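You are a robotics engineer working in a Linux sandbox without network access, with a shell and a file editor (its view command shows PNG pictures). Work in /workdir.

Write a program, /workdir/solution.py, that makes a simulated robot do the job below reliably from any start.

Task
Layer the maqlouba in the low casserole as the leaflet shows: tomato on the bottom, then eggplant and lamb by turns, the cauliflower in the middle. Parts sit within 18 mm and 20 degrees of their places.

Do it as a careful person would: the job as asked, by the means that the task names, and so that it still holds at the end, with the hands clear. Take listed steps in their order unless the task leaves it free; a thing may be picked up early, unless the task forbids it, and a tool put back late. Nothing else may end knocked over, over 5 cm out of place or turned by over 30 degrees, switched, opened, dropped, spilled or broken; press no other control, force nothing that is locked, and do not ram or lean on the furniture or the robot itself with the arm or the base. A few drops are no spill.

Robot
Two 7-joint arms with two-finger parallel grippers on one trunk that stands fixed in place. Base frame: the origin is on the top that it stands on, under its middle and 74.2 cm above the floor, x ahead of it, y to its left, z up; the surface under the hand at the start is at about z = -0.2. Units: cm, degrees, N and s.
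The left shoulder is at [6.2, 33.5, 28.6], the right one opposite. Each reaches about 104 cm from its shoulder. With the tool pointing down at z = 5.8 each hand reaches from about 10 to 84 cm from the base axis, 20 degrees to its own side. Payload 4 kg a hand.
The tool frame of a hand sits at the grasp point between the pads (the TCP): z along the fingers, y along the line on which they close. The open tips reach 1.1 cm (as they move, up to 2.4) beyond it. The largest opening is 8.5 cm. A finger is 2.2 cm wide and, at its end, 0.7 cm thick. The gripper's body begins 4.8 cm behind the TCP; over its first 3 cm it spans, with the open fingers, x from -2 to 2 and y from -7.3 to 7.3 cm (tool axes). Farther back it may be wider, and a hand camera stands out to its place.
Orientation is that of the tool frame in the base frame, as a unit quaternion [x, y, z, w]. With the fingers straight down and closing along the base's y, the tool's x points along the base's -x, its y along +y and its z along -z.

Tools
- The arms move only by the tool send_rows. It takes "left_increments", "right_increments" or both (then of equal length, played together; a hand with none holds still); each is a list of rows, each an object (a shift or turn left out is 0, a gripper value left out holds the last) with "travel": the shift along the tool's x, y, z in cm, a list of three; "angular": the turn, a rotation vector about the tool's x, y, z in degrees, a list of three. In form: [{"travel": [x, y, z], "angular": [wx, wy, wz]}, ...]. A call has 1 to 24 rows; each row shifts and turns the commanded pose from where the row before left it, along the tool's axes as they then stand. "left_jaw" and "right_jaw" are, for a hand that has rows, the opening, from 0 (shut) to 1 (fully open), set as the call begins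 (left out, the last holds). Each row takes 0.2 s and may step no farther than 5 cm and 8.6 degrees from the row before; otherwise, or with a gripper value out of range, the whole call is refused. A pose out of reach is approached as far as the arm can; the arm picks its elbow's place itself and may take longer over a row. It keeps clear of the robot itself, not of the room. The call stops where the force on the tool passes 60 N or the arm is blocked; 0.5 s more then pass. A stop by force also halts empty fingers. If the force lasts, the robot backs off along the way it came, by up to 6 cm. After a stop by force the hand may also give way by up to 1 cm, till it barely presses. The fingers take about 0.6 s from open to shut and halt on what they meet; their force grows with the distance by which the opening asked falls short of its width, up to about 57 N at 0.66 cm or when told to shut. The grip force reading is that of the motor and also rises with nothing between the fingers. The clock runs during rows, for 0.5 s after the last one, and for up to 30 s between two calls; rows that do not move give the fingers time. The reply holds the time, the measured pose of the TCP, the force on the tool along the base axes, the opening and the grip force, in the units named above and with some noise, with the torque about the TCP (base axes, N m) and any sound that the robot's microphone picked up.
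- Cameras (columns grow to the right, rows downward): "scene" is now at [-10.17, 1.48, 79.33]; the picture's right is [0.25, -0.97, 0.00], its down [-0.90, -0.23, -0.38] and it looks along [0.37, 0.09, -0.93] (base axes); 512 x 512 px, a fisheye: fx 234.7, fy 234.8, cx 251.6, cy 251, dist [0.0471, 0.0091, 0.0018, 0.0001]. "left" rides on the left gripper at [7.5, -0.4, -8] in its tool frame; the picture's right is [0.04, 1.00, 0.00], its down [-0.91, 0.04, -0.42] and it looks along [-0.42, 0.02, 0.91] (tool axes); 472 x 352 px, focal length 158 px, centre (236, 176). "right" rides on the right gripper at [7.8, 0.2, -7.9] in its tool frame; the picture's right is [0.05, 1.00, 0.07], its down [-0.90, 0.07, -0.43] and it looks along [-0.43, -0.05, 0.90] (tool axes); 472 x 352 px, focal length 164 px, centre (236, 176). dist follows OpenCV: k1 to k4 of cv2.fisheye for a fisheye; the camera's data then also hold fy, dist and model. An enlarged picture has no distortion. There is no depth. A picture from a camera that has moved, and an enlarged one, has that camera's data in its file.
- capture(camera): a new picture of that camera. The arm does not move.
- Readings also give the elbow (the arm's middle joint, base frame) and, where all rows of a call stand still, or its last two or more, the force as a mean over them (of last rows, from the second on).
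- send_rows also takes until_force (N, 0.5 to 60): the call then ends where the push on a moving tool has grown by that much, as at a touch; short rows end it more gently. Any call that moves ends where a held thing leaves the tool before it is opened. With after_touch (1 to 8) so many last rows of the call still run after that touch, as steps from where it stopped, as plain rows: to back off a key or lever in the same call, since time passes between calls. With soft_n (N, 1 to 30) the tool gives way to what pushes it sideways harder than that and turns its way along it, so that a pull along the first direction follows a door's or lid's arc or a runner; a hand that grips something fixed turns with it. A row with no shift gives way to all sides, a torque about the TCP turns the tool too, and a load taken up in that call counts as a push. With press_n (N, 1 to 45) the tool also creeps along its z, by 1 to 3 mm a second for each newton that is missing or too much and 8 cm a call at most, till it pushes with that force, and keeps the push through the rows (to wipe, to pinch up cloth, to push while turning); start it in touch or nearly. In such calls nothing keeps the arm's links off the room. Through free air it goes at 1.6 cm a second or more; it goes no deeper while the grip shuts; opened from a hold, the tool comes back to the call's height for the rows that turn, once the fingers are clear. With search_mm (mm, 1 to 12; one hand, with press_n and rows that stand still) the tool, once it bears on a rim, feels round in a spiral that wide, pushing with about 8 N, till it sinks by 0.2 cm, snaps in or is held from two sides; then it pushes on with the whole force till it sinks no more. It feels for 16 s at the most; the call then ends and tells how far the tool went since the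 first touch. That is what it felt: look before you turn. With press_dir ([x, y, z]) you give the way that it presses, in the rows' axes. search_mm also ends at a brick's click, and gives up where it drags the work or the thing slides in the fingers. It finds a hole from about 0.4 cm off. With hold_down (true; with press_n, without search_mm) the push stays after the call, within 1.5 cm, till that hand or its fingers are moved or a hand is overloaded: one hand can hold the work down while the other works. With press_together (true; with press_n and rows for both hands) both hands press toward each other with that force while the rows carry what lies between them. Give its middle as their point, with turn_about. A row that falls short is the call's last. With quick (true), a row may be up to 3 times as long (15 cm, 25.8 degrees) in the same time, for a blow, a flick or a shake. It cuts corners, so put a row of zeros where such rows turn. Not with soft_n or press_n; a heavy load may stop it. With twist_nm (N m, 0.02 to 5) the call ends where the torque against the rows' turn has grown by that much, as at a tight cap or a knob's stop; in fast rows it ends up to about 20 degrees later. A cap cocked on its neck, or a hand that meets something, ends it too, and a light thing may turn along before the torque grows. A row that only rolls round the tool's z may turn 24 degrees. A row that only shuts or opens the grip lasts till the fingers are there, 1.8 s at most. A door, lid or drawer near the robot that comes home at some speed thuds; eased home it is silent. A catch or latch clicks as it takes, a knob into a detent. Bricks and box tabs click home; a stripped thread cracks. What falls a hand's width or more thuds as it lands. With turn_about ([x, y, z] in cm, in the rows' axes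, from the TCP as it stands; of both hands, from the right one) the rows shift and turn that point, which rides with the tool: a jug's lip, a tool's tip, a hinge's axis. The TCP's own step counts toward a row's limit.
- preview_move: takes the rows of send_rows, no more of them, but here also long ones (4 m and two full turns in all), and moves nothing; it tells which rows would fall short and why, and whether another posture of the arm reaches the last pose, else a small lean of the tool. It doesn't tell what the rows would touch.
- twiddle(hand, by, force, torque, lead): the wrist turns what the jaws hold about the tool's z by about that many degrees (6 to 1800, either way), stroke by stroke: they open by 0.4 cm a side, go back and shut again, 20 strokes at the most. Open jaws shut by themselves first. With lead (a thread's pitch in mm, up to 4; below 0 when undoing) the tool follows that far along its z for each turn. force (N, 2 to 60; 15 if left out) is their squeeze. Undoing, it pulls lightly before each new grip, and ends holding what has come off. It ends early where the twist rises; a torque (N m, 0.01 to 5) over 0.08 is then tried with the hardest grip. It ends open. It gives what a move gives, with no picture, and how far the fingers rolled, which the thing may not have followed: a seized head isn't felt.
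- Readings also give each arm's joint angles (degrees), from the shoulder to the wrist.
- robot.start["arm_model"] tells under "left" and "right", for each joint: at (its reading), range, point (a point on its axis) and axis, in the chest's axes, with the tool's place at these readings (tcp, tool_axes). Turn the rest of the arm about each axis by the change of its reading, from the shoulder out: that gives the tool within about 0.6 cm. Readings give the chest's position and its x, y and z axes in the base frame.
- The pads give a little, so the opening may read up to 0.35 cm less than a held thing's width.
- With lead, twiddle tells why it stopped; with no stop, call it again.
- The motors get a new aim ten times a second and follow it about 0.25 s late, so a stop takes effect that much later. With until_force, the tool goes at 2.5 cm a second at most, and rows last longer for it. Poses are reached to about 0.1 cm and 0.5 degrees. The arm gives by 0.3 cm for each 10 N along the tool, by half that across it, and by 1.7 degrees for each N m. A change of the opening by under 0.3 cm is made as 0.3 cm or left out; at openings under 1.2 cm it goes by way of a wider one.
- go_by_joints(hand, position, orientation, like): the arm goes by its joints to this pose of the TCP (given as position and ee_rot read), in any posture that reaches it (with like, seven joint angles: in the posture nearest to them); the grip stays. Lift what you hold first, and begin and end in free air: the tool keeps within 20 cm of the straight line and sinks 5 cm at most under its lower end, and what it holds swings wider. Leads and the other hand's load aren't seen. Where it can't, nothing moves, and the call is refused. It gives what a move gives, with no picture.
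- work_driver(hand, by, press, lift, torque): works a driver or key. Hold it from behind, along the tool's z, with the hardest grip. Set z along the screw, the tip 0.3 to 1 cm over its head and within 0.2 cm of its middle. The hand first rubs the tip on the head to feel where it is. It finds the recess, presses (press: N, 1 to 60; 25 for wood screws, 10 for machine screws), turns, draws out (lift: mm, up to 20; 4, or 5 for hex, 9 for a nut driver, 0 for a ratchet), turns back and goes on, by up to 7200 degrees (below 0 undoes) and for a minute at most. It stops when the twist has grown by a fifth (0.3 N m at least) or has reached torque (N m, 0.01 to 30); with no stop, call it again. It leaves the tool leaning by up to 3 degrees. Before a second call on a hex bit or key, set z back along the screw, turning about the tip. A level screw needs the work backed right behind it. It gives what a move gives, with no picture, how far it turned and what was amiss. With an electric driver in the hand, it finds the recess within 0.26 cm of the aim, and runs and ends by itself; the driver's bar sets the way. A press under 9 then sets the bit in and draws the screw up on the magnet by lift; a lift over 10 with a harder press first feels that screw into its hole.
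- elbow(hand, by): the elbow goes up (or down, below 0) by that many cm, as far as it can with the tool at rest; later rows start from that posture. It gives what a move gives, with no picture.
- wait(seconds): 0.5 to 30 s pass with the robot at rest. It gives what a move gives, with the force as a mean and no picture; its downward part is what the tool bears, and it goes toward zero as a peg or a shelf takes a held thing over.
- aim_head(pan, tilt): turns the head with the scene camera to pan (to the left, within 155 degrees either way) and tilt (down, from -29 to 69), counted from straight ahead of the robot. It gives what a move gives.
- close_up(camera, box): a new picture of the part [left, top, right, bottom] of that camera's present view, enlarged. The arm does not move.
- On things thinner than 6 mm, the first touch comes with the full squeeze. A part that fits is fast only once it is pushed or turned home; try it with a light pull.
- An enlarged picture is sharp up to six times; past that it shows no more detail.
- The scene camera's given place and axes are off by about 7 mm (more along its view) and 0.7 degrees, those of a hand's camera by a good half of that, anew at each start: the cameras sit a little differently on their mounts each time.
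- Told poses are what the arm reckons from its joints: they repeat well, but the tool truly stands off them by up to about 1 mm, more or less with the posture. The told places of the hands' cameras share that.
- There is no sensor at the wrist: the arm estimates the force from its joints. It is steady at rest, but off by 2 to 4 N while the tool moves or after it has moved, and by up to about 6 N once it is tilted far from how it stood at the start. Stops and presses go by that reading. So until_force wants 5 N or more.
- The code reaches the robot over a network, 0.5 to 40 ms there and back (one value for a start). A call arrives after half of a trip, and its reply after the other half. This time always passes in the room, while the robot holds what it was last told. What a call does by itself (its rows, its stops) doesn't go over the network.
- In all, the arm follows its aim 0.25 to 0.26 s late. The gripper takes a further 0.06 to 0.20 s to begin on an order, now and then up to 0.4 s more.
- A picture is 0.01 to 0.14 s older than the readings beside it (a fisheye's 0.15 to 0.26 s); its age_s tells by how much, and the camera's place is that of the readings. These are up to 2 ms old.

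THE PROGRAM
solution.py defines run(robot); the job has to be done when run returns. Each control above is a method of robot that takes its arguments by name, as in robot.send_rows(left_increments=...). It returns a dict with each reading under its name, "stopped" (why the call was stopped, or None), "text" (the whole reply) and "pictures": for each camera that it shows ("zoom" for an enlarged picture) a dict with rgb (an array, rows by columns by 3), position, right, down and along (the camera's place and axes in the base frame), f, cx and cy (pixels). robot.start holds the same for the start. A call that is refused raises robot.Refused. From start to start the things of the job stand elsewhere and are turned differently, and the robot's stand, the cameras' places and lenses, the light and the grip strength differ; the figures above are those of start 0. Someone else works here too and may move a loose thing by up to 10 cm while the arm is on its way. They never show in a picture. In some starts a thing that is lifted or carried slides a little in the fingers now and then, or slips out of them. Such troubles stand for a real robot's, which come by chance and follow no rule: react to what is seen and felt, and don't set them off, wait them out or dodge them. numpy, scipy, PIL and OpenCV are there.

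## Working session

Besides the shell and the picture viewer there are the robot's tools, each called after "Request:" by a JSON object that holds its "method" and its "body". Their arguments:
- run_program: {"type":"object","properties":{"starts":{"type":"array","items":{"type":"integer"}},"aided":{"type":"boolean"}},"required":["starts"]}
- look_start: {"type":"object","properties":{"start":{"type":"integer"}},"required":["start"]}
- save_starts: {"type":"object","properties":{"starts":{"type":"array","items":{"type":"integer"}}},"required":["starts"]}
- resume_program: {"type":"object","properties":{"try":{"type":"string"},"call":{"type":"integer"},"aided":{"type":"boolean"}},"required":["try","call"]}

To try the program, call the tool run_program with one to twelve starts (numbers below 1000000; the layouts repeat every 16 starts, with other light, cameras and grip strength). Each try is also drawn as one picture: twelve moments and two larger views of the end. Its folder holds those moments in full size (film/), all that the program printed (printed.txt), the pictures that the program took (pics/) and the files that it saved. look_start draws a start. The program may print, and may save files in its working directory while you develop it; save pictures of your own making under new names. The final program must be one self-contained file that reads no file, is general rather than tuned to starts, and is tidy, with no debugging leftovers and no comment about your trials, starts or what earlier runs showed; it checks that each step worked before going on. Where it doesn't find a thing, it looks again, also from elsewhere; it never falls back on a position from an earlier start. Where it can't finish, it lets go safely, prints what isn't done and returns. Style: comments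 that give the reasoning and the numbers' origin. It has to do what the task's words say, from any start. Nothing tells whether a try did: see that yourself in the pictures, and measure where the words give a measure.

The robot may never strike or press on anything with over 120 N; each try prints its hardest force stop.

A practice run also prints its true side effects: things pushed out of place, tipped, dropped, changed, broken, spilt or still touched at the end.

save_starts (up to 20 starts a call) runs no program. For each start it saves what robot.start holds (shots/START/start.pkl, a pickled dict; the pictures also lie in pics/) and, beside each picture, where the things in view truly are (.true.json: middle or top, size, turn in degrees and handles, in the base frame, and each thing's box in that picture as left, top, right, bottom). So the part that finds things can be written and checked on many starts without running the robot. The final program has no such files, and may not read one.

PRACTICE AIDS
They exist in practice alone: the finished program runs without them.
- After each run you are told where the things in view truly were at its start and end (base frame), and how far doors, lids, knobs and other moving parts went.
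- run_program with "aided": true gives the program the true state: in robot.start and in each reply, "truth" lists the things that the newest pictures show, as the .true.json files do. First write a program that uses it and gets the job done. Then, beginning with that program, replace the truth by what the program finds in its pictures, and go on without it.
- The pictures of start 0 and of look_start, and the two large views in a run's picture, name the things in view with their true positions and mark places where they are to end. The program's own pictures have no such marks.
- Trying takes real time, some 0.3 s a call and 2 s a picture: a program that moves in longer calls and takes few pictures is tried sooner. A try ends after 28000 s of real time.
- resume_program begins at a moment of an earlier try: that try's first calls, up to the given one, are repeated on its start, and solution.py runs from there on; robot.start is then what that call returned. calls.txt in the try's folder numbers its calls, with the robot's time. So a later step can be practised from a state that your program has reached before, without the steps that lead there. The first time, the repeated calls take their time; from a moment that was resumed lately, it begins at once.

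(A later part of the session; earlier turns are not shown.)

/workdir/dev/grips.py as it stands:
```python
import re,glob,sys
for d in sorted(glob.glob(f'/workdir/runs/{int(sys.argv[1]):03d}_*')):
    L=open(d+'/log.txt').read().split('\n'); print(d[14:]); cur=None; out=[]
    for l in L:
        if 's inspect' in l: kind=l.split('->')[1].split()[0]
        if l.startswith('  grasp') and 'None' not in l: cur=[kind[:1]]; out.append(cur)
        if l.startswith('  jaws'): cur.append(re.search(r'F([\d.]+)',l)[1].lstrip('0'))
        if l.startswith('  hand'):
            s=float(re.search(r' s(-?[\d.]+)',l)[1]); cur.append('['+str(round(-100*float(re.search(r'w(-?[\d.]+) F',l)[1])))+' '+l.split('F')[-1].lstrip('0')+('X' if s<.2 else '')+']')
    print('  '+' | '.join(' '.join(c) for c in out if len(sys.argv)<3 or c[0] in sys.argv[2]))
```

```bash
cd /workdir && sed -n 420,460p src/g_job.py; cat src/f_plan.py; cat dev/trace.py
```

```text
                self.setbacks += 1
            idle += 1
            if self.prepared and len(open_places(self.world)) < fewest:
                fewest = len(open_places(self.world))
                idle = self.searches = self.setbacks = self.slips = 0

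    def wind_up(self):
        """Put down what is still held, take the hands away and tell what isn't done."""
        if self.world is None:
            print('Not done: nothing has been laid.')
            return
        for arm in self.arms:
            with suppress(Setback, self.robot.Refused):
                if arm.held is not None:
                    arm.feel_way_to(at_height(arm.position, self.world.pot.table))
                    arm.set_jaws(arm.held_width + 0.6)
                    arm.held = None
                self.rest(arm, self.world.pot.rim)
        for step, place in open_places(self.world):
            print(f'Not done: step {step + 2} of the leaflet lacks a piece of {place.kind}.')


def run(robot):
    job = Job(robot)
    try:
        job.work()
    except robot.Refused as refusal:
        print(f'Stopping: {refusal}')
    job.wind_up()
# --------------------------------------------------------------------------------------------
# Planning: what is to be moved next, how to grip it and how to lay it down
# --------------------------------------------------------------------------------------------
GRIP_FORCE = 1.0    # about twice a piece's weight, and far under the 7 N that dent soft food
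# How far each kind yields to the jaws under one to two newtons.
GIVES = {'tomato': 0.3, 'eggplant': 0.13, 'lamb': 0.13, 'cauliflower': 0.13}
LIFT = 4.0          # the first way off its seat goes along a piece's own axis
DETOUR = 5.0        # the cost of putting a piece down outside to grip it anew


@dataclass
class Grasp:
    cost: float
    position: np.ndarray
    axes: np.ndarray
    upward: np.ndarray      # the normal of the face that the piece lies on
    width: float
    opening: float
    held: Piece             # the piece in the tool frame


@dataclass
class Release:
    cost: float
    position: np.ndarray
    axes: np.ndarray


def in_place(piece, place):
    """The task allows 1.8 cm and 20 degrees; the rest of that is left for errors of measurement.
    Slices are alike on both faces, and only the lamb has a length."""
    turned = np.abs(wrap(angle_between(piece.axes.T, place.axes.T), 180))
    tilt = turned[2] if piece.kind in SLICE_PROFILES else piece.tilt
    return (piece.kind == place.kind and not piece.fallen and tilt < 15
            and norm(piece.centre - place.centre) < 1.3
            and (piece.kind != 'lamb' or turned[0] < 15))


def lies_on(upper, lower):
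    return (upper.centre[2] > lower.centre[2] + 0.4
            and level_distance(upper.centre, lower.centre) < (upper.size[1] + lower.size[1]) / 2)


def open_places(world):
    return [(step, place) for step, place in world.pot.places()
            if not any(in_place(piece, place) for piece in world.inside)]


def next_places(world):
    """The open places of the leaflet's first unfinished step."""
    places = open_places(world)
    return [place for step, place in places if step == places[0][0]]


def in_the_way(world):
    """The topmost piece in the casserole that is out of place or lies on one that is, or None."""
    strays = [piece for piece in world.inside
              if not any(in_place(piece, place) for _, place in world.pot.places())]
    return max((piece for piece in world.inside
                if any(piece is stray or lies_on(piece, stray) for stray in strays)),
               key=lambda piece: piece.centre[2], default=None)


def plan_release(world, arm, held, width, source=None):
    """The cheapest pose at which to let go of a piece: over one of the next places, or else over
    a clearing. `source` is where the piece lies now, if it hasn't been taken yet."""
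    targets = [(0.0, place, (0, 180) if held.kind == 'lamb' else np.arange(0, 360, 15))
               for place in next_places(world) if place.kind == held.kind and not held.fallen]
    # One regrip turns a piece by at most a quarter, and less from inside the casserole, so it may
    # have to rest on another face first.
    rests = {'lamb': LAMB_RESTS[:4], 'cauliflower': ((0, 0, 0), (150, 0, 0))}
    clearings = sorted(((effort(arm, point) + world.crowding(point), point)
                        for point in world.clearings), key=itemgetter(0))
    for tip in rests.get(held.kind, ((0, 0, 0),)):
        lying = replace(held, axes=turn(tip))
        for awkward, clearing in clearings[:4]:
            targets.append((DETOUR * (1 + (tip[0] / 60) ** 2) + 3 * awkward,
                            replace(lying, centre=clearing + lying.reach(-UP) * UP),
                            np.arange(0, 360, 30)))
    best = Release(BLOCKED, None, None)
    for detour, target, spins in targets:
        if detour >= best.cost:
            continue
        # A piece may be let go a little tilted or off its place if that gives the hand room. On a
        # clearing the floret may be tilted more: from up to 48 degrees it falls on its cut face.
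        leeway = 60 if detour and held.kind == 'cauliflower' else 20
        spin, slack, offset = grid(spins, around(leeway, 10.0), around(0.6, 0.3))
        axes = (turn_about(UP, spin) @ target.axes @ held.axes.T
                @ turn_about(np.array([0, 1, 0]), slack))
        position = (target.centre + offset[:, None] * unit(at_height(target.axes[:, 1], 0))
                    - axes @ held.centre)
        # The piece ends on the surface, unless the pads would touch that first.
        down = -axes[:, 2]
        pads = tip_reach(width) * down[:, 2] + np.abs(down[:, :2]) @ [PAD_HALF_WIDTH, width / 2]
        position[:, 2] = (target.centre[2] - target.reach(-UP)
                          + np.maximum(down @ held.centre + held.reach(down), pads + 0.1))
        cost = (detour + leeway / 7 * (slack / leeway) ** 2 + (offset / 0.6) ** 2 + (1 - down[:, 2])
                + world.cost(arm, position, axes, width + 0.6, held, source)
                + world.strain(arm, at_height(position, world.travel_height(arm)), axes) / 2
                + world.distrust(arm, position, axes))
        if source is None:      # of nearly equal poses, the nearest
            cost += (level_distance(position, arm.position) / 60
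                     + norm(turn_vector(arm.axes.T @ axes)) / 300)
        i = np.argmin(cost)
        if cost[i] < best.cost:
            best = Release(cost[i], position[i], axes[i])
    return best


def grasps(world, arm, piece, skew):
    """For each way of holding a piece, the grasp with most room. The jaws of a piece that isn't
    round from above are turned by `skew` from the best directions."""
    standing = np.argmax(np.abs(piece.axes[2])) if piece.kind == 'lamb' else 2
    upward = piece.axes[:, standing] * np.sign(piece.axes[2, standing])
    height = piece.size[standing]
    if piece.kind == 'lamb':
        sides = (turn_about(upward, skew) @ piece.axes).T
        widths = np.maximum(piece.size, piece.reach(sides) + piece.reach(-sides))
        ways = [(sign * sides[[i]], widths[i])
                for i in range(3) if i != standing for sign in (1, -1)]
        upward = UP if standing != 2 and angle_between(upward, UP) < 14 else upward
    elif piece.kind == 'cauliflower' and piece.tilt > 90:
        # It is righted about the line on which the jaws close, as the hand leans farthest so.
        hinge = heading(bearing(np.cross(UP, upward)) + skew)
        ways, upward = [(sign * hinge[None], piece.size[0]) for sign in (1, -1)], UP
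    else:
        ways = [] if skew else [(heading(np.arange(0.0, 360, 10)) @ piece.axes.T, piece.size[0])]
    # Which face is up can't be told well on a chunk that leans steeply, so it counts as fallen
    # until it has been put down on a clearing.
    taken = replace(piece, fallen=piece.kind == 'lamb' and angle_between(upward, UP) > 25)
    # How high over the piece's underside the pads end, and the cost of that choice.
    gaps = {'lamb': ((0.7, 0), (1.6, 0.7)), 'cauliflower': ((0.45, 0),)}.get(piece.kind,
                                                                            ((0.2, 0),))
    for (closing, width), (gap, shallow), tilt in product(ways, gaps, around(45, 7.5)):
        across = unit(np.cross(upward, closing))
        closing = np.cross(across, upward)
        axes = (np.stack([across, closing, np.cross(across, closing)], axis=-1)
                @ turn([0, tilt, 0]))
        # A tilted pad stands on a corner. Its cross-section at the height of the grip is centred
        # on the piece.
        rise, slope = max(height / 2 - gap, 0.6), np.radians(abs(tilt) + 1e-6)
        middle = min(rise / np.tan(2 * slope),
                     PAD_HALF_WIDTH / np.cos(slope) - rise * np.tan(slope))
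        side = 1 if tilt >= 0 else -1
        position = (piece.centre + (gap - height / 2) * upward
                    + side * (PAD_HALF_WIDTH * axes[..., 0] - middle * across)
                    - tip_reach(width - 0.15) * axes[..., 2])
        above = at_height(under_open_sky(position + LIFT * upward), world.travel_height(arm))
        common = (shallow + (tilt / 30) ** 2 + world.distrust(arm, position, axes)
                  + world.cost(arm, above, axes, width + 1.8, target=piece) / 2
                  + 6 * closing[:, 2] ** 2)
        options = []
        for opening, narrow in ((width + 1.8, 0), (width + 0.9, 0.6)):
            cost = common + narrow + world.cost(arm, position, axes, opening, target=piece)
            if piece.ledge is not None and gap < BOARD_THICKNESS:
                finger = np.abs(unit(piece.ledge) @ axes)[:, :2] @ [1.5, opening / 2 + 1.3]
                cost += np.clip(finger + 0.3 - norm(piece.ledge), 0, 1) * 3
            i = np.argmin(cost)
            options.append(Grasp(cost[i], position[i], axes[i], upward, width, opening,
                                 taken.moved(-position[i] @ axes[i], axes[i].T)))
        yield min(options, key=lambda grasp: grasp.cost)


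def plan_grasp(world, arm, piece):
    """The grasp for which taking the piece and laying it down cost least together, or None."""
    best, least = None, BLOCKED
    for skew in (0, 15, -15, 30, -30, 45):
        awry = np.sqrt(abs(skew))       # such a grip may turn the piece, so it is a late resort
        if awry >= least:
            break
        for grasp in sorted(grasps(world, arm, piece, skew), key=lambda each: each.cost):
            if awry + grasp.cost >= least:
                break
            release = plan_release(world, arm, grasp.held, grasp.width, piece)
            if awry + grasp.cost + release.cost < least:
                best, least = grasp, awry + grasp.cost + release.cost
    return best


def effort(arm, point):
    """Roughly how awkward a point is for an arm; it works best some 42 cm from its own foot and
    over 30 cm from that of the other arm."""
    own, other = level_distance(point, arm.shoulder * [[1, 1, 1], [1, -1, 1]])
    return ((own - 42) / 25) ** 2 + (max(30 - other, 0) / 12) ** 2




# ---- development tracing (not part of the final program) ----
import sys, time, pickle, traceback
_run = run
def run(robot):
    real = sys.stdout
    sys.stdout = open('log.txt', 'w', buffering=1); np.set_printoptions(suppress=True, linewidth=220, precision=2)
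    T = {}; REC = []; G = globals()
    def plain(o):
        if isinstance(o, (View, Piece, Pot, Leaflet)): return dict({k: plain(v) for k, v in o.__dict__.items()}, cls=type(o).__name__)
        if isinstance(o, (list, tuple)): return [plain(v) for v in o]
        if isinstance(o, Arm): return o.side
        return o
    truth = []; now = [0]
    for n in ('capture', 'close_up', 'send_rows', 'elbow', 'wait'):
        def mk(f, n=n):
            def g(**k):
                r = f(**k); now[0] = r.get('time', now[0])
                if n in ('capture', 'close_up') and r.get('truth'): truth[:] = r['truth']
                if r.get('stopped') and 'as much as was asked' not in r['stopped']: print('   STOP', r['stopped'][:70], [(r[s + '_gripper_width'], r[s + '_finger_force']) for s in ('left', 'right') if s + '_increments' in k])
                if 'sound' in r['text'].lower(): print('   SOUND', [l for l in r['text'].split('\n') if 'sound' in l.lower()])
                return r
            return g
        setattr(robot, n, mk(getattr(robot, n)))
    def err(p):
        if p is None: return 'None'
        s = f'{p.kind[:4]} {p.centre} t{p.tilt:.0f} s{p.score:.2f}' + (' ledge' if p.ledge is not None else '')
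        c = [t for t in truth if t['name'].startswith(p.kind)]
        if c:
            t = min(c, key=lambda t: norm(p.centre - t['centre'])); s += f" err {p.centre - t['centre']} T{t['tilt']}"
        return s
    def hook(owner, name, after):
        f = owner[name] if isinstance(owner, dict) else getattr(owner, name)
        def g(*a, **k):
            t = time.process_time(); r = f(*a, **k); T[name] = T.get(name, 0) + time.process_time() - t; after(r, *a, **k); return r
        if isinstance(owner, dict): owner[name] = g
        else: setattr(owner, name, g)
    J = []
    hook(Job, '__init__', lambda r, j, *a: J.append(j))
    hook(Job, 'calibrate', lambda r, j, a: print('calibrate', a.side, j.world.pot, a.camera_error))
    hook(Job, 'take_stock', lambda r, j, *a: (REC.append(('stock', plain(a), plain(j.world.pot))), print('stock', j.world.leaflet, np.array(j.world.free), ' '.join(f'{p.kind[0]}({p.centre[0]:.0f},{p.centre[1]:.0f}){p.score*100:.0f}' for p in j.world.outside))))
    last = []
    hook(Gauge, '__init__', lambda r, g, v, p: last.__setitem__(slice(None), list(v)))
    hook(Job, 'inspect', lambda r, j, a, g: (REC.append(('inspect', plain([last, g, r, j.world.pot]), list(truth))), print(f'{now[0]:.0f}s inspect', a.side, g.kind[:4], g.centre, len(last), '->', err(r))))
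    def pg(r, w, a, p):
        print('  grasp', r and f'c{r.cost:.2f} w{r.width:.1f} o{r.opening:.1f} lean{angle_between(r.axes[:, 2], -UP):.0f} dir{bearing(r.axes[:, 1]):.0f} held{r.held.centre} j{np.round(a.posture(r.position, r.axes)[2:])}')
    hook(G, 'plan_grasp', pg)
    hook(G, 'plan_release', lambda r, w, a, h, wd, src=None: src is None and print('  release', f'c{r.cost:.2f}', r.position, r.axes is not None and f'lean{angle_between(r.axes[:, 2], -UP):.0f} j{np.round(a.posture(r.position, r.axes)[2:])}'))
    def ih(r, v, h, sq):
        a = [a for a in J[0].arms if a.held is not None][0]
        REC.append(('hand', plain([[v], h, r, a.position, a.axes, sq]), list(truth)))
        print('  hand', r and f'd{r.centre - h.centre} r{turn_vector(r.axes @ h.axes.T).round()}', err(r and r.moved(a.position, a.axes)), f"w{a.opening - a.held_width:.2f} F{float(a.read('finger_force')):.1f}")
    hook(G, 'find_in_hand', ih)
    hook(Gauge, 'refine', lambda r, g, p, *a, **k: a and a[0] == (1, 1, 0.01) and (REC.append(('near', plain([g.views, p, r]), list(truth))), print('  near', r.centre - p.centre, f's{r.score:.2f}')))
    hook(Arm, 'feel_way_to', lambda r, a, p: r and print('  touched, left', round(r, 2), a.read('wrist_force')))
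    hook(Arm, 'squeeze', lambda r, a, o: print(f"  jaws {o:.2f} -> {a.opening:.2f} F{float(a.read('finger_force')):.1f}", a.read('wrist_force')))
    hook(G, 'stands_still', lambda r, v, p: (REC.append(('still', plain([v, p, r]))), r or print('  POT?')))
    hook(Job, 'locate_pot', lambda r, j, a: print('  locate_pot', r, j.world.pot))
    def rc(r, e, v, m):
        REC.append(('review', plain([e, v, m, r, J[0].world.pot]), list(truth)))
        pl = [p for _, p in J[0].world.pot.places()]
        print('  review', len(v), ' '.join(f"{p.kind[0]}{min(norm(p.centre - q.centre) for q in pl if q.kind == p.kind):.1f}/{p.score*100:.0f}" + ('' if any(in_place(p, q) for q in pl) else '!') for p in r[0]), 'MISSING ' * len(r[1]), '|', err(r[0][-1]) if r[0] else '')
    hook(G, 'recognise', rc)
    def dump(why, extra=None):
        w = J[0].world
        if w is None: return
        arms = [dict({k: plain(v) for k, v in a.__dict__.items() if k not in ('robot', 'readings')}, readings={k: v for k, v in a.readings.items() if k not in ('pictures', 'truth')}) for a in w.arms]
        REC.append(('world', why, arms, {k: plain(v) for k, v in w.__dict__.items() if k != 'arms'}, plain(extra), now[0]))
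    def guard(owner, name):
        f = getattr(owner, name)
        def g(*a, **k):
            try: return f(*a, **k)
            except Setback as e:
                if not hasattr(e, 'told'):
                    e.told = 1; dump(name + ': ' + str(e), a[1:])
                    if not isinstance(e, NoPath) or 'look' not in [x.name for x in traceback.extract_stack()]: print('   in', '>'.join(x.name for x in traceback.extract_stack() if x.name not in ('g', 'run', 'work', 'step') and 'solution' in x.filename), name, *(x.side for x in a if isinstance(x, Arm)), len(REC) - 1)
                raise
        setattr(owner, name, g)
    for o, n in ((World, 'route'), (Job, 'fly'), (Job, 'look'), (Job, 'pick'), (Job, 'lay_down')): guard(o, n)
    hook(Arm, 'follow', lambda r, a, p, *_, **k: r == 'the arm fell short' and print('   short', a.side, a.position, p[-1][0], len(p), a.read('joint angles'), [l for l in a.readings['text'].split('\n') if not l.startswith(('left_', 'right_', 'chest', 'head', 'time'))]))
    hook(Arm, 'unwind', lambda r, a: print('  unwound', a.side, a.read('joint angles'), a.readings['stopped'], a.polar()))
    t0 = time.time()
    try:
        _run(robot)
    except Exception:
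        traceback.print_exc(file=sys.stdout); real.write(traceback.format_exc()[-900:])
    print('cpu', {k: round(v) for k, v in T.items() if v > 1}, round(time.process_time()), 'real', round(time.time() - t0))
    pickle.dump(REC, open('rec.pkl', 'wb'))
    sys.stdout = real
```

```bash
cd /workdir && cat src/c_world.py; python dev/grips.py 41 l; cat dev/sum.py
```

```text
# --------------------------------------------------------------------------------------------
# What is known of the table, and how much room a pose has on it
# --------------------------------------------------------------------------------------------
BLOCKED = 100.0         # costs from here on mean that a pose can't be used
PLATE_RADIUS = 7.7      # a plate juts this far from the head's mast, 8 cm over the table


@dataclass(eq=False)
class Piece:
    """A piece of food. Its axes run along its length, its width and its thickness."""
    kind: str
    scale: float
    centre: np.ndarray
    axes: np.ndarray = field(default_factory=lambda: np.eye(3))
    measured: bool = False      # whether its pose comes from close views
    score: float = 1.0          # how well its outline was seen
    tone: np.ndarray = None     # its brightness and colour
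    fallen: bool = False        # whether it came to lie here by slipping from the fingers
    ledge: np.ndarray = None    # the way from its middle to a board's edge, if one is near

    @property
    def size(self):
        return self.scale * np.array(SIZES[self.kind])

    @property
    def tilt(self):
        return angle_between(self.axes[:, 2], UP)

    def reach(self, directions):
        """How far it reaches from its middle along directions."""
        return self.scale * np.max(directions @ self.axes @ surface(self.kind).T, axis=-1)

    def moved(self, shift, axes):
        return replace(self, centre=shift + axes @ self.centre, axes=axes @ self.axes)

    def distance(self, points):
        local = np.abs((points - self.centre) @ self.axes)
        half = self.size / 2
        if self.kind != 'lamb':
            sideways = norm(local[..., :2]) - half[0]
        elif self.measured:
            sideways = np.max(local[..., :2] - half[:2], axis=-1)
        else:
            sideways = norm(local[..., :2]) - 1.1 * half[0]     # its turn isn't known
        # Heights are known better than outlines, so room above counts fourfold.
        over = local[..., 2] - half[2]
        return prism_distance(sideways, np.maximum(over, 4 * over))


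@dataclass
class Pot:
    rim: np.ndarray         # the middle of the rim
    scale: float
    far_handle: float       # its bearing

    @property
    def table(self):
        return self.rim[2] - POT_HEIGHT * self.scale

    @property
    def floor(self):
        return self.rim - POT_DEPTH * self.scale * UP

    def holds(self, point):
        return level_distance(point, self.rim) < RIM_RADIUS * self.scale

    def places(self):
        """The pieces as they are to lie, each with the number of its step."""
        places = []
        for step, (kind, share, bearings) in enumerate(STEPS):
            height = SIZES[kind][2] / 2 + (kind != 'tomato') * SIZES['tomato'][2]
            for outward in self.far_handle + np.array(bearings, float):
                offset = self.scale * (share * RIM_RADIUS * heading(outward) + height * UP)
                places.append((step, Piece(kind, self.scale, self.floor + offset,
                                           turn_about(UP, outward - 90), measured=True)))
        return places

    def distance(self, points, solid=True):
        local = np.abs((points - self.rim) @ turn_about(UP, self.far_handle)) / self.scale
        over = (points[..., 2] - self.rim[2]) / self.scale
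        outside = norm(local[..., :2]) - RIM_RADIUS
        wall = outside if solid else np.maximum(outside, -outside - RIM_WIDTH)
        handle = np.maximum(local[..., 0] - HANDLE_REACH, local[..., 1] - HANDLE_HALF_WIDTH)
        # The handles lie within 2.5 cm under the rim.
        handle = prism_distance(np.maximum(handle, -outside), np.maximum(over, -over - 2.5))
        return self.scale * np.minimum(prism_distance(wall, over), handle)


@dataclass
class Leaflet:
    foot: np.ndarray        # the middle of its lower edge
    backward: float         # the bearing in which it leans

    def local(self, points):
        """Coordinates backward, to the left and upward from the foot."""
        return (points - self.foot) @ turn_about(UP, self.backward)

    def on_sheet(self, right, up):
        lean = np.radians(LEAFLET_LEAN)
        local = np.stack([up * np.sin(lean), -right, up * np.cos(lean)], axis=-1)
        return self.foot + local @ turn_about(UP, self.backward).T

    def distance(self, points):
        back, left, up = np.moveaxis(self.local(points), -1, 0)
        lean = np.radians(LEAFLET_LEAN)
        wedge = np.maximum.reduce([up * np.sin(lean) - back * np.cos(lean), back - LEAFLET_DEPTH,
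                                   up - LEAFLET_LENGTH * np.cos(lean)])
        return prism_distance(wedge, np.abs(left) - LEAFLET_WIDTH / 2)


def prism_distance(a, b):
    """The signed distance from a solid, given those along two directions at right angles."""
    return np.hypot(np.maximum(a, 0), np.maximum(b, 0)) + np.minimum(np.maximum(a, b), 0)


def tightness(value, least, ample):
    """A cost that is 0 for an ample value, 1 for the least acceptable one, and blocks beyond."""
    shortfall = np.maximum((ample - value) / (ample - least), 0)
    return shortfall ** 2 * np.where(shortfall > 1, 2 * BLOCKED, 1)


def under_open_sky(points):
    """The nearest points from which a piece can be lifted past the mast's plate."""
    outward = at_height(points, 0)
    return points + unit(outward) * np.maximum(PLATE_RADIUS + 4.5 - norm(outward), 0)[..., None]


def cheapest(position, axes, cost, count):
    return [(position[i], axes[i]) for i in np.argsort(cost)[:count] if cost[i] < BLOCKED]


def hand_balls(arm, opening):
    """The hand as balls (x, y, z, radius) in the tool frame, measured on pictures of it."""
    half, tip = opening / 2, tip_reach(opening)
    pad = [(x, half + y, tip - back, 0) for x in (-1.1, 0, 1.1) for y in (0, 0.7)
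           for back in (0, 1.2, 2.5)]
    backing = [(x, half + 1.3, tip - back, 0) for x in (-0.7, 0.7) for back in (0.6, 1.6, 2.8)]
    knuckle = [(x, half + 0.9, tip - 4.5, 0.8) for x in (-0.7, 0.7)]
    link = [ball for x in (-0.4, 0.4)
            for ball in np.linspace((x, half + 2.4, tip - 5.0, 0.7), (x, 6.1, -8.2, 0.7), 5)]
    body = [(0, 2, -6.8, 2), (0, 2, -8.6, 2.2), (2.7, 2.7, -10, 0), (-5.3, 1.6, -8.4, 0),
            (-5.3, 1.6, -12, 0), (6.3, 3, -15, 1.7)]
    side = np.array([*pad, *backing, *knuckle, *link, *body])
    wrist = [(0, 0, -z, 4.2) for z in (13, 17, 21, 25)] + [(0, 0, -arm.hand, 5.5)]
    camera = [(*(arm.mount.position - 1.7 * arm.mount.axes[:, 2]), 2.1)]
    return np.vstack([side, side * [1, -1, 1, 1], wrist, camera])


def segment_distance(points, a, b):
    share = np.clip(dot(points - a, b - a) / dot(b - a, b - a), 0, 1)
    return norm(points - a - share[..., None] * (b - a))


def plain_paths(start, goal):
    """The corners of paths between poses in polar form: the direct one, then some that keep
    higher or nearer to the arm's foot."""
    yield [start, goal]
    for distance, height in product((np.inf, 35, 26, 19), (0, 16, 22, 33)):
        bends = np.array([start, goal])
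        bends[:, 0] = np.minimum(bends[:, 0], distance)
        bends[:, 2] = max(height, start[2], goal[2])
        yield [start, *bends, goal]


def winding_paths(start, goal):
    """Paths through two poses that are scattered round and above the direct way."""
    scatter = np.random.default_rng(0).normal(size=(150, 2, 6)) * (10, 15, 8, 12, 12, 25)
    scatter[..., 2] = np.abs(scatter[..., 2])
    for offsets in scatter:
        yield [start, *(np.linspace(start, goal, 4)[1:3] + offsets), goal]


class World:
    """The things on the table as last seen, and the choice of poses and paths among them."""

    def __init__(self, arms, pot, leaflet):
        self.arms, self.pot, self.leaflet = arms, pot, leaflet
        self.outside = []       # pieces outside the casserole, sure and unsure ones
        self.inside = []        # pieces in the casserole, in their places or not
        self.clearings = []     # flat, free spots from which pieces were taken
        self.failed = []        # (arm, position, axes) of poses at which something went wrong
        # Walls aren't looked for. The leaflet stands square to the table, and the stretch to its
        # left and right in which things have been seen is taken as free.
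        self.free = [0.0, 0.0]
        for arm in arms:
            self.note_free(arm.shoulder, 8.0)
        self.visited = [arm.shoulder for arm in arms]       # points at which hands have been

    def note_free(self, point, radius=0.0):
        left = self.leaflet.local(point)[1]
        self.free = [min(self.free[0], left - radius), max(self.free[1], left + radius)]

    def note_visit(self, arm):
        self.visited += list(arm.extremes(arm.position, arm.axes))

    def known_part(self, arm, poses):
        """How many of a path's first poses go no farther to the side than hands have been."""
        been = self.leaflet.local(np.array(self.visited))[:, 1]
        for count, pose in enumerate(poses):
            left = self.leaflet.local(arm.extremes(*pose))[:, 1]
            if left.min() < been.min() - 0.5 or left.max() > been.max() + 0.5:
                return count
        return len(poses)

    def depth_in_free(self, points):
        back, left, _ = np.moveaxis(self.leaflet.local(points), -1, 0)
        return np.minimum.reduce([left - self.free[0], self.free[1] - left,
                                  LEAFLET_DEPTH - 5 - back])

    def other(self, arm):
        return self.arms[1 - self.arms.index(arm)]

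    def travel_height(self, arm):
        """The TCP's least height on the way: what hangs under it clears the rim by 2 cm."""
        return self.pot.rim[2] + (3.5 if arm.held is None else 5.5)

    def frame_distance(self, points):
        """From the robot's fixed parts: the mast, which leans back to the head, its foot and its
        plate, and the arms' columns."""
        from_mast, height = norm(points[..., :2]), points[..., 2]
        parts = [segment_distance(points, 10 * UP, np.array([-16, 0, 75])) - 2.5,
                 prism_distance(from_mast - 4.8, height - 10),
                 prism_distance(from_mast - PLATE_RADIUS, np.abs(height - 12) - 4)]
        parts += [segment_distance(points, at_height(arm.shoulder, 0), arm.shoulder)
                  - np.interp(height, (15, 24), (4.8, 7)) for arm in self.arms]
        return np.minimum.reduce(parts)

    def crowding(self, point):
        """A cost for a spot at which big things keep the hand from leaning to every side."""
        gaps = [each(point) for each in (self.frame_distance, self.pot.distance,
                                         self.leaflet.distance)]
        return np.sum(np.minimum(np.array(gaps) / 8 - 2, 0) ** 2)

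    def sight_clearance(self, point, cameras):
        """How far the lines of sight to a point pass from the big things that could hide it."""
        lines = point + np.linspace(0.03, 0.8, 25)[:, None] * (cameras - point)[..., None, :]
        return np.minimum.reduce([self.frame_distance(lines), self.leaflet.distance(lines),
                                  self.pot.distance(lines, solid=False)]).min(axis=-1)

    @staticmethod
    def strain(arm, position, axes):
        """The cost of poses for the joints. The elbow's range lets the wrist be 24.3 to 73.5 cm
        from the shoulder; near a stop or with a straight wrist the elbow would swing out."""
        wrist, _, twist, bend, roll = arm.posture(position, axes)
        span = norm(wrist - arm.shoulder)
        return (tightness(span, 26.5, 31) + tightness(span, 72.5, 67)
                + tightness(level_distance(wrist, arm.shoulder), 14, 20)
                + tightness(np.abs(twist), 100, 60) + tightness(bend, 113, 100)
                + 0.5 * tightness(bend, 5, 15) + tightness(np.abs(roll), 160, 95))

    def cost(self, arm, position, axes, opening, held=None, target=None, passing=False):
        """The cost of each of many poses. The fingers may carry `held` (given in the tool frame);
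        `target` is no obstacle. A hand that is only passing stays out of the casserole and
        farther from things."""
        total = self.strain(arm, position, axes)
        usable = passing | (total < BLOCKED)
        position, axes = position[usable], axes[usable]
        balls = hand_balls(arm, opening)
        if held is not None:
            edge = heading(np.arange(0.0, 360, 45)) * (held.size - held.size[2]) / 2
            balls = np.vstack([balls, np.column_stack(
                [held.centre + edge @ held.axes.T, np.full(8, held.size[2] / 2)])])
        points = position[:, None] + balls[:, :3] @ np.swapaxes(axes, 1, 2)
        wrist, elbow = arm.posture(position, axes)[:2]
        forearm = np.stack([wrist + share * (elbow - wrist) for share in (0.25, 0.5)], axis=1)
        points = np.concatenate([points, forearm], axis=1)
        radii = np.append(balls[:, 3], [4.5, 4.5])
        # Only fingertips at work may go lower than the boards' tops.
        at_work = np.append(balls[:, 2] > -2.0, [False, False]) & (not passing)
        height = points[..., 2] - self.pot.table

        def gap(distances):
            return np.min(distances - radii, axis=1)

        other = self.other(arm)
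        joints = [other.position, *other.posture(other.position, other.axes)[:2], other.shoulder]
        robot = [segment_distance(points, a, b) - radius
                 for a, b, radius in zip(joints, joints[1:], (10, 7, 7))]
        extra = 1.0 if passing else 0.0
        cost = (tightness(gap(self.pot.distance(points, passing)), 0.3 + extra, 1.3 + 2 * extra)
                + 2 * tightness(gap(self.leaflet.distance(points)), 1.2, 4.0)
                + tightness(gap(np.minimum.reduce([*robot, self.frame_distance(points)])), 1.5, 4.5)
                + tightness(gap(height + np.where(at_work, 1.0, -BOARD_THICKNESS)), 0.8, 1.1))
        for piece in self.outside + self.inside:
            near = norm(position - piece.centre) < 20
            if piece is not target and near.any() and (piece.measured or piece.score > SURE_SPOT):
                least, ample = (-0.15, 0.6) if piece.measured else (-0.5, 1.3)
                cost[near] += tightness(gap(piece.distance(points[near])),
                                        least + extra, ample + extra)
        # A wall may stand a hand's width beyond the outermost piece, and a sill or shelf may
        # jut from it, so the wrist should rather not lean out.
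        room = gap(self.depth_in_free(points) + np.interp(height, (12, 18), (5, 1)))
        total[usable] += cost + 10 * tightness(room, -8, 0)
        return total

    def distrust(self, arm, position, axes):
        """A cost for poses like those that failed, so that the next try is a different one."""
        cost = np.zeros(len(position))
        for failed_arm, failed_position, failed_axes in self.failed:
            if failed_arm is arm:
                alike = dot(axes[:, :, 1], failed_axes[:, 1])
                cost += ((level_distance(position, failed_position) < 3)
                         * (2 * alike ** 4 + 0.5 * np.maximum(alike, 0)))
        return cost

    def route(self, arm, position, axes):
        """The first roomy path to a pose, or else the cheapest that is passable."""
        opening = FULL_OPENING if arm.held is None else arm.opening
        for paths in (plain_paths, winding_paths):
            passable = []
            for poses in map(arm.curve, paths(arm.polar(), arm.to_polar(position, axes))):
                costs = self.cost(arm, *map(np.array, zip(*poses)), opening, arm.held, passing=True)
                worse = costs.max() - max(costs[0], costs[-1])
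                if worse < 0.2 and costs.max() < BLOCKED:
                    return poses
                if worse < BLOCKED / 2:
                    passable.append((costs.sum() + 0.05 * len(poses), poses))
            if passable:
                return min(passable, key=itemgetter(0))[1]
        raise NoPath('no path is free')

    def viewpoints(self, arm, point, height, unlike=()):
        """A few poses, best first, that put the camera about `height` over a point and a little
        beside it, far from the camera places `unlike`."""
        level = bearing(point - arm.shoulder)
        roll, lean, offset, side = grid(around(120, 30), (-45, -30, -15, 0, 15, 30),
                                        (6, 9, 13), np.arange(0, 360, 30))
        axes = (turn_about(heading(level + 90), lean) @ turn_about(UP, level + roll)
                @ FINGERS_DOWN)
        camera = point + height * UP + offset[:, None] * heading(level + side)
        position = camera - axes @ arm.mount.position
        # The fingertips come into the picture 35 degrees from the tool's z, and the picture ends
        # 22 degrees on the other side; the point needs some 12 degrees of room round it.
        sight = np.einsum('ni,nij->nj', point - camera, axes)
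        toward_fingers = np.degrees(np.arctan2(-sight[:, 0], sight[:, 2]))
        sideways = np.degrees(np.arctan2(np.abs(sight[:, 1]), sight[:, 2]))
        cost = (tightness(toward_fingers, 25, 16) + tightness(toward_fingers, -8, 6)
                + tightness(sideways, 38, 25))
        for earlier in unlike:
            cost += tightness(norm(camera - earlier), 0.35 * height, 0.75 * height)
        keep = cost < BLOCKED
        cost = (0.5 * cost + (lean / 60) ** 2 + (offset / 30) ** 2)[keep]
        position, axes = position[keep], axes[keep]
        cost += (self.cost(arm, position, axes, FULL_OPENING, passing=True)
                 + np.minimum(self.sight_clearance(point, camera[keep]) - 2.5, 0) ** 2 / 2
                 + np.abs(arm.posture(position, axes)[4] - arm.polar()[5]) / 300
                 + self.distrust(arm, position, axes))
        return cheapest(position, axes, cost, 6)

    def over_pot(self, arm, roll, rim):
        """A pose in whose tool frame the rim's middle lies at `rim`."""
        level = bearing(self.pot.rim - arm.shoulder)
        lean = around(45, 5.0)
        axes = (turn_about(heading(level + 90), lean) @ turn_about(UP, level + roll)
                @ FINGERS_DOWN)
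        position = self.pot.rim - axes @ rim
        cost = self.cost(arm, position, axes, FULL_OPENING, passing=True) + (lean / 40) ** 2
        if cost.min() >= BLOCKED:
            raise NoPath("the hand can't look down on the casserole")
        return position[np.argmin(cost)], axes[np.argmin(cost)]

    def resting_poses(self, arm, point):
        """Roomy poses, best first, that leave the casserole and a point to the other arm. That in
        which the arm is already comes before nearly equal ones."""
        distance, direction, roll = grid((19, 24, 30), around(90, 10), (-45, 0, 45))
        level = np.zeros_like(roll)
        position, axes = arm.from_polar(
            np.column_stack([distance, direction, level + 24, level, level, roll]))
        apart = np.minimum(*(segment_distance(*(at_height(each, 0) for each in
                                                (position, work, self.other(arm).shoulder)))
                             for work in (self.pot.rim, point)))
        cost = (self.cost(arm, position, axes, FULL_OPENING, passing=True)
                + (np.minimum(apart - 38, 0) / 10) ** 2 + (np.abs(direction) + np.abs(roll)) / 500
                + self.distrust(arm, position, axes) + 0.5 * (norm(position - arm.position) > 1))
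        return cheapest(position, axes, cost, 30)


041_start23
  l .0 .2 .1 .0 1.3 2.6 [10 2.3] [10 2.7] | l .0 .0 .0 .0 .1 2.1 [10 1.4] [10 2.4] | l 2.1 [10 2.5] [10 2.3]
041_start25
  l 1.6 [10 1.8] [10 2.6] | l 1.6 [10 1.6] [10 1.6] | l .1 .0 .0 .4 .1 1.9 [10 1.6] [10 1.5]
041_start28
  l .0 .4 .0 1.6 [10 1.4] [10 2.0] | l .0 1.1 [10 .7] [10 1.4] | l .1 .1 .1 .1 .4 .6 .0 .1 1.1 .6 2.0 [10 2.1] [10 2.1]
041_start31
  l 2.0 [10 2.1] [10 1.8] | l .0 .0 .1 .6 .8 2.1 [10 1.9] [10 2.1] | l .6 .1 2.6 [10 2.6] [10 2.3]
041_start48
  l .0 .0 .5 1.2 [13 .0X] | l .1 .5 .2 1.8 [13 .1X] | l .1 .0 .1 1.5 [16 .1] | l .1 .0 .0 .7 2.6 [10 1.9] [10 2.0] | l .1 .1 .0 .0 .1 .1 .0 1.9 [21 .1X] | l 2.0 [10 2.1] [10 2.1] | l .1 2.3 [10 2.0] [10 2.3] | l .0 .1 .2 2.2 [10 1.9] [10 1.8] | l 1.0 2.5 [10 2.4] [10 2.2]
041_start61
  l .1 .1 .1 .0 .1 1.0 2.4 [10 1.9] [10 2.3] | l 1.7 [10 1.1] [10 2.3] | l .1 .0 .1 .1 .1 .1 .9 2.3 [10 2.2] [10 2.7]
import sys,glob,re,numpy as np
def vec(s): return np.array([float(x) for x in s.split()])
for d in sorted(glob.glob(f'/workdir/runs/{int(sys.argv[1]):03d}_start'+(sys.argv[2] if len(sys.argv)>2 else '*'))):
    L=open(d+'/log.txt').read().split('\n'); print('==',d.split('/')[-1]); t=''; out=[]; last=''; ez=[]
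    for l in L:
        l=l.replace(' ledge',''); m=re.search(r'err \[(.*?)\] T(\d+)',l); bad=False
        if m:
            e=vec(m[1]); bad=np.linalg.norm(e)>.5 or abs(int(re.findall(r' t(\d+) s',l)[-1])-int(m[2]))>9
        if 'inspect' in l:
            t=l.split()[0]
            if m: ez.append(e[2])
            if bad or 'None' in l: out.append(l)
        elif l.startswith('  review'):
            last=l
            if '!' in l or 'MISS' in l or bad: out.append(t+' review '+l.split()[1]+' '+' '.join(w for w in l.split() if '!' in w or 'MISS' in w)+(l.split('|')[1] if bad else ''))
        elif l.startswith('  hand'):
            if bad or np.linalg.norm(vec(re.search(r'd\[(.*?)\]',l)[1]))>.6 or float(l.split('F')[-1])<.25: out.append(t+l)
        elif l.startswith('  jaws'):
            if float(re.search(r'F([\d.]+)',l)[1])>5: out.append(t+l)
        elif l.startswith(('  grasp','  release')):
            if 'None' in l or float(re.search(r' c([\d.]+)',l)[1])>3.5: out.append(t+l)
        elif l.startswith(('  near','stock','calibrate','  locate_pot False')) or (l.startswith('  touched') and not t): pass
        elif 'STOP' in l and 'held thing' in l:
            if 'in row 1 ' in l or 'in row' not in l: out.append(t+' SPIKE? '+l[l.index('['):])
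        elif l.startswith('  touched') and float(l.split()[2])<.3: pass
        elif l.startswith('cpu'): out.append(l[l.index('}')+1:])
        elif l: out.append(t+' '+l.replace('Trying again: ','~').replace('; the commanded pose is now the measured one',''))
    for l in out[:int(sys.argv[3]) if len(sys.argv)>3 else 22]: print(re.sub(r' +',' ',l)[:170])
    print(len(out),'lines; ez',np.round([min(ez),max(ez)],2) if ez else '',last.split('|')[0])
```

```bash
cd /workdir && grep -n "lamb" runs/041_start48/log.txt | head -5; awk '/inspect (left|right) lamb/{f=1} f' runs/041_start48/log.txt | cut -c1-200 | sed 's/  */ /g' | head -130
```

```text
100:585s inspect left lamb [24.84 17.99  1.91] 2 -> lamb [24.47 17.57  2.7 ] t0 s0.53 ledge err [-0.03 -0.03  0.1 ] T0
107:  hand d[-0.01 -0.08  0.02] r[-0.  0. -0.] lamb [24.42 17.63 11.31] t0 s0.15 ledge err [0.02 0.03 8.71] T0 w-0.13 F0.0
109:Trying again: the lamb isn't in the fingers.
110:626s inspect left lamb [24.47 17.57  1.91] 2 -> lamb [24.46 17.62  2.6 ] t0 s0.55 ledge err [ 0.06  0.02 -0.  ] T0
117:  hand d[-0.12 -0.04  0.02] r[-0.  1. -0.] lamb [24.33 17.59 11.34] t1 s0.16 ledge err [-0.07 -0.11  8.74] T0 w-0.13 F0.1
585s inspect left lamb [24.84 17.99 1.91] 2 -> lamb [24.47 17.57 2.7 ] t0 s0.53 ledge err [-0.03 -0.03 0.1 ] T0
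 grasp c1.26 w3.9 o5.7 lean15 dir-57 held[0.16 0. 2.54] j[-30. 26. 28.]
 near [ 0.08 0.04 -0. ] s0.44
 jaws 3.76 -> 3.71 F0.0 [0.2 0.7 1.1]
 jaws 3.67 -> 3.71 F0.0 [0.3 0.8 1.2]
 jaws 3.58 -> 3.64 F0.5 [0. 0.8 1.6]
 jaws 3.55 -> 3.60 F1.2 [0. 0.5 1.4]
 hand d[-0.01 -0.08 0.02] r[-0. 0. -0.] lamb [24.42 17.63 11.31] t0 s0.15 ledge err [0.02 0.03 8.71] T0 w-0.13 F0.0
 in lay_down left 66
Trying again: the lamb isn't in the fingers.
626s inspect left lamb [24.47 17.57 1.91] 2 -> lamb [24.46 17.62 2.6 ] t0 s0.55 ledge err [ 0.06 0.02 -0. ] T0
 grasp c1.34 w3.9 o5.7 lean15 dir-55 held[0.16 0. 2.54] j[-31. 25. 28.]
 near [ 0.01 -0.02 -0. ] s0.53
 jaws 3.76 -> 3.71 F0.1 [0.8 0.1 1.7]
 jaws 3.67 -> 3.64 F0.5 [ 1.2 -0.2 2. ]
 jaws 3.64 -> 3.64 F0.2 [1. 0. 1.9]
 jaws 3.55 -> 3.60 F1.8 [ 0.8 -0.1 2. ]
 hand d[-0.12 -0.04 0.02] r[-0. 1. -0.] lamb [24.33 17.59 11.34] t1 s0.16 ledge err [-0.07 -0.11 8.74] T0 w-0.13 F0.1
 in lay_down left 70
Trying again: the lamb isn't in the fingers.
662s inspect left lamb [24.46 17.62 1.91] 2 -> lamb [24.51 17.67 2.62] t0 s0.44 ledge err [ 0.11 -0.03 0.02] T0
 grasp c1.30 w3.9 o5.7 lean15 dir-56 held[0.16 0. 2.54] j[-30. 25. 28.]
 near [-0.01 -0.03 -0. ] s0.35
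 jaws 3.76 -> 3.71 F0.1 [1.8 1.1 0.4]
 jaws 3.67 -> 3.64 F0.0 [1.7 1.1 0.5]
 jaws 3.58 -> 3.64 F0.1 [1.7 1.1 0.4]
 jaws 3.49 -> 3.60 F1.5 [1.8 1.1 0.4]
 hand d[-0.36 -0.05 0. ] r[-0. 1. -0.] lamb [24.19 17.51 11.42] t1 s0.29 ledge err [-0.21 -0.19 8.82] T0 w-0.16 F0.1
 in lay_down left 74
Trying again: the lamb isn't in the fingers.
699s inspect left lamb [24.51 17.67 1.91] 2 -> lamb [24.43 17.72 2.57] t0 s0.51 ledge err [ 0.03 0.02 -0.03] T0
 grasp c1.36 w3.9 o5.7 lean15 dir-55 held[ 0.16 -0. 2.54] j[-31. 25. 28.]
 near [-0.07 -0.06 -0. ] s0.49
 jaws 3.76 -> 3.71 F0.1 [0.9 0.5 0.4]
 jaws 3.67 -> 3.64 F0.0 [0.9 0.5 0.4]
 jaws 3.58 -> 3.64 F0.0 [0.9 0.6 0.5]
 jaws 3.49 -> 3.57 F0.7 [0.6 0.7 0.7]
 jaws 3.46 -> 3.54 F2.6 [1.2 0.4 0.8]
 hand d[-0.07 -0.06 -0.03] r[ 0. -1. -0.] lamb [24.34 17.74 11.37] t1 s0.43 ledge err [-0.06 -0.06 -0.03] T0 w-0.10 F1.9
 release c0.85 [37.67 -0.46 5.56] lean14 j[-5. 60. 14.]
 hand d[ 0. 0.01 -0.02] r[ 0. 2. -0.] lamb [37.24 -0.18 11.39] t2 s0.38 ledge err [-0.06 0.02 -0.11] T1 w-0.10 F2.0
 release c0.33 [37.75 -0.49 5.52] lean16 j[-5. 63. 13.]
 review 2 t0.2/77 t0.3/53 t0.2/51 t0.1/47 t0.2/50 t0.1/22 t0.3/23 e0.2/79 e0.2/71 e0.1/69 l0.2/60 | lamb [37.3 -0.24 3.24] t0 s0.60 ledge err [ 0. -0.04 0.14] T0
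753s inspect left lamb [18.81 15.39 2.71] 2 -> lamb [18.76 15.43 2.51] t0 s0.56 err [-0.04 0.03 -0.09] T0
 grasp c1.17 w4.9 o6.7 lean15 dir170 held[0.16 0. 2.4 ] j[ 18. 28. -17.]
 near [-0.02 0.02 0. ] s0.56
 jaws 4.74 -> 4.73 F0.1 [-0.5 0.2 2.3]
 jaws 4.65 -> 4.62 F0.1 [-0.6 0.2 2.3]
 jaws 4.56 -> 4.52 F0.0 [-0.6 0.3 1.7]
 jaws 4.47 -> 4.52 F0.0 [-0.7 0.3 1.7]
 jaws 4.38 -> 4.45 F0.1 [-0.7 0.3 1.7]
 jaws 4.29 -> 4.32 F0.1 [-0.7 0.2 1.6]
 jaws 4.19 -> 4.25 F0.0 [-0.8 0.2 1.5]
 jaws 4.10 -> 4.22 F1.9 [-0.8 0.2 1.7]
 hand d[ 0.08 0.12 -0.06] r[-0. -0. -0.] lamb [18.63 15.37 11.5 ] t0 s0.10 err [ 3.73 -0.33 9.5 ] T102 w-0.21 F0.1
 in lay_down left 84
Trying again: the lamb isn't in the fingers.
810s inspect left lamb [18.76 15.43 1.91] 3 -> None
816s inspect left lamb [29.17 33.94 1.91] 2 -> lamb [29.27 34.12 1.35] t0 s0.63 ledge err [ 0.07 0.02 -0.05] T0
 grasp c0.31 w3.9 o5.7 lean15 dir-136 held[0. 0. 1.65] j[ 21. 25. -16.]
 near [-0.06 0.06 0. ] s0.51
 jaws 3.76 -> 3.81 F2.0 [ 0.2 -0.4 0.3]
 hand d[-0.01 0.22 -0.07] r[-0. 1. 0.] lamb [29.12 33.96 12.3 ] t1 s0.44 ledge err [ 0.02 -0.14 0. ] T0 w-0.10 F2.1
 release c1.41 [28.96 -6.25 4.62] lean16 j[ 7. 59. -19.]
 hand d[-0.06 -0.09 -0.02] r[-0. 1. 0.] lamb [28.8 -5.76 12.34] t1 s0.38 ledge err [-0.1 0.04 -0.06] T0 w-0.10 F2.1
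 release c0.82 [28.87 -6.33 4.58] lean16 j[ 7. 60. -18.]
 review 2 t0.2/77 t0.2/28 t0.2/26 t0.1/54 t0.1/48 t0.1/28 e0.1/74 e0.2/74 e0.1/73 l0.2/61 l0.5/47 t0.3/23 | toma [40.04 -1.93 1.02] t0 s0.23 err [ 0.04 -0.03 0.12] T0
859s inspect left lamb [14.94 15.65 2.04] 2 -> lamb [14.98 15.66 2.11] t100 s0.53 ledge err [ 0.08 -0.04 0.11] T102
 grasp c2.15 w3.3 o5.1 lean23 dir172 held[ 0.01 -0. 1.89] j[14. 34. -8.]
 near [-0.13 -0.01 -0. ] s0.48
 jaws 3.15 -> 3.16 F0.1 [-1.2 0.5 0.5]
 jaws 3.06 -> 3.13 F2.3 [-1.4 0.4 0.4]
 hand d[0.08 0.18 0. ] r[-0. -1. 0.] lamb [14.79 15.62 12.04] t100 s0.42 ledge err [-0.01 -0.18 0.04] T102 w-0.10 F2.0
 release c23.72 [ 27.21 -27.12 3.77] lean63 j[ 84. 62. 159.]
 hand d[ 0.72 -0.08 0.14] r[ 0. 1. -0.] lamb [ 29.33 -27.63 13.63] t82 s0.41 ledge err [-0.17 -0.13 0.03] T86 w-0.10 F2.3
 release c22.59 [ 26.74 -27.19 3.39] lean62 j[ 84. 62. 158.]
910s inspect right lamb [ 28.85 -27.72 3.17] 2 -> lamb [ 28.98 -27.41 2.84] t81 s0.68 ledge err [-0.02 -0.01 0.14] T80
 grasp c2.30 w4.9 o6.7 lean23 dir-168 held[0.41 0. 2.05] j[ 49. 27. -16.]
 near [-0.07 -0.05 -0. ] s0.67
 jaws 4.74 -> 4.73 F0.0 [1.6 0. 1.6]
 jaws 4.65 -> 4.62 F0.1 [ 1. -0.7 2.3]
 jaws 4.56 -> 4.56 F0.2 [ 1.3 -0.4 2.3]
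 jaws 4.47 -> 4.52 F2.2 [ 1.2 -0.5 2.5]
 hand d[0.01 0.25 0.01] r[-0. 1. -0.] lamb [ 28.73 -27.47 11.75] t80 s0.36 ledge err [ 0.13 -0.07 0.05] T80 w-0.10 F1.9
 release c12.90 [ 20.74 -26.44 3.79] lean48 j[ -23. 52. -159.]
 hand d[0.32 0.15 0.1 ] r[ 0. 3. -0.] lamb [ 20.35 -28.58 13.01] t7 s0.55 ledge err [0.05 0.12 0.11] T11 w-0.10 F1.8
 release c12.45 [ 20.84 -26.18 3.82] lean46 j[ -22. 50. -158.]
966s inspect right lamb [ 20.42 -28.28 2.91] 2 -> lamb [ 20.23 -28.1 2.54] t0 s0.65 err [-0.07 -0. 0.04] T0
 grasp c1.19 w3.9 o5.7 lean23 dir-89 held[0. 0. 1.77] j[ 7. 30. -3.]
 near [-0.01 0. -0. ] s0.63
 jaws 3.76 -> 3.81 F1.0 [-0.2 0.6 2.4]
 jaws 3.73 -> 3.77 F2.5 [-0.1 0.8 2.5]
 hand d[ 0.1 -0.02 0.02] r[ 0. 1. -0.] lamb [ 20.32 -28.07 12.13] t1 s0.50 err [ 0.02 -0.07 0.03] T0 w-0.10 F2.4
 release c1.87 [ 37.86 -10.24 5.03] lean14 j[ 1. 50. -2.]
 hand d[ 0.1 -0.08 -0.05] r[0. 1. 0.] lamb [ 37.62 -10.27 12.08] t11 s0.44 err [0.02 0.03 0.08] T9 w-0.10 F2.2
 release c1.46 [ 37.84 -10.35 5.01] lean14 j[ 1. 51. -2.]
 review 2 t0.2/66 t0.1/31 e0.1/73 e0.2/72 e0.1/66 l0.2/52 l0.5/53 t0.4/28 l0.3/59 t0.2/28 t0.2/26 t0.1/48 t0.1/28 | toma [34.14 1.48 0.97] t0 s0.28 ledge err [ 0.04 -0.02 0.07] T0
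1014s inspect left caul [42.37 14.89 1.91] 2 -> caul [41.78 14.84 2.77] t0 s0.59 ledge err [-0.02 0.04 0.07] T0
 grasp c0.00 w4.3 o6.1 lean0 dir-170 held[-0. -0. 1.01] j[ 0. 29. -53.]
 near [ 0.01 -0. 0. ] s0.60
 jaws 4.18 -> 4.25 F0.1 [-0.3 1.3 0.5]
 jaws 4.09 -> 4.11 F0.0 [-0.3 1.3 0.4]
 jaws 4.00 -> 4.08 F1.8 [-0.3 1.2 0.6]
 hand d[-0.17 0.06 0. ] r[-0. -0. -0.] caul [41.69 15. 12.81] t0 s0.27 ledge err [-0.11 0.2 10.11] T0 w-0.13 F0.0
 in lay_down left 109
Trying again: the cauliflower isn't in the fingers.
1047s inspect left caul [41.78 14.84 1.91] 2 -> caul [41.7 14.84 2.76] t0 s0.58 ledge err [-0.1 0.04 0.06] T0
 grasp c0.00 w4.3 o6.1 lean0 dir-170 held[-0. 0. 1.01] j[ 0. 28. -53.]
 near [0.01 0.03 0. ] s0.63
 jaws 4.18 -> 4.25 F0.0 [-0.2 -0.1 -0.9]
 jaws 4.09 -> 4.11 F0.1 [-0.1 0. -0.8]
 jaws 4.00 -> 4.08 F1.3 [-0.2 0.2 -0.9]
 hand d[0.02 0.02 0. ] r[0. 0. 0.] caul [41.69 14.82 12.81] t0 s0.44 ledge err [-0.01 0.02 0.01] T0 w-0.10 F1.5
 release c1.39 [34.47 -5.52 4.19] lean0 j[-0. 39. -9.]
 hand d[0.06 0.04 0. ] r[0. 0. 0.] caul [34.46 -5.62 12.81] t0 s0.48 ledge err [-0.04 -0.02 0.01] T0 w-0.10 F1.6
 release c0.92 [34.48 -5.45 4.19] lean0 j[-0. 38. -9.]
 review 2 t0.2/63 t0.1/34 e0.1/74 e0.2/70 e0.1/71 l0.2/56 l0.5/42 l0.3/54 t0.2/30 t0.2/26 t0.2/32 t0.1/24 c0.1/67 t0.4/28 | toma [40. -1.94 1.01] t0 s0.28 err [-0. -0.04 0.11] T0
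cpu {'__init__': 4, 'follow': 1, 'take_stock': 2, 'calibrate': 4, 'refine': 18, 'inspect': 28, 'plan_release': 17, 'plan_grasp': 22, 'find_in_hand': 5, 'recognise': 11} 83 real 835
```

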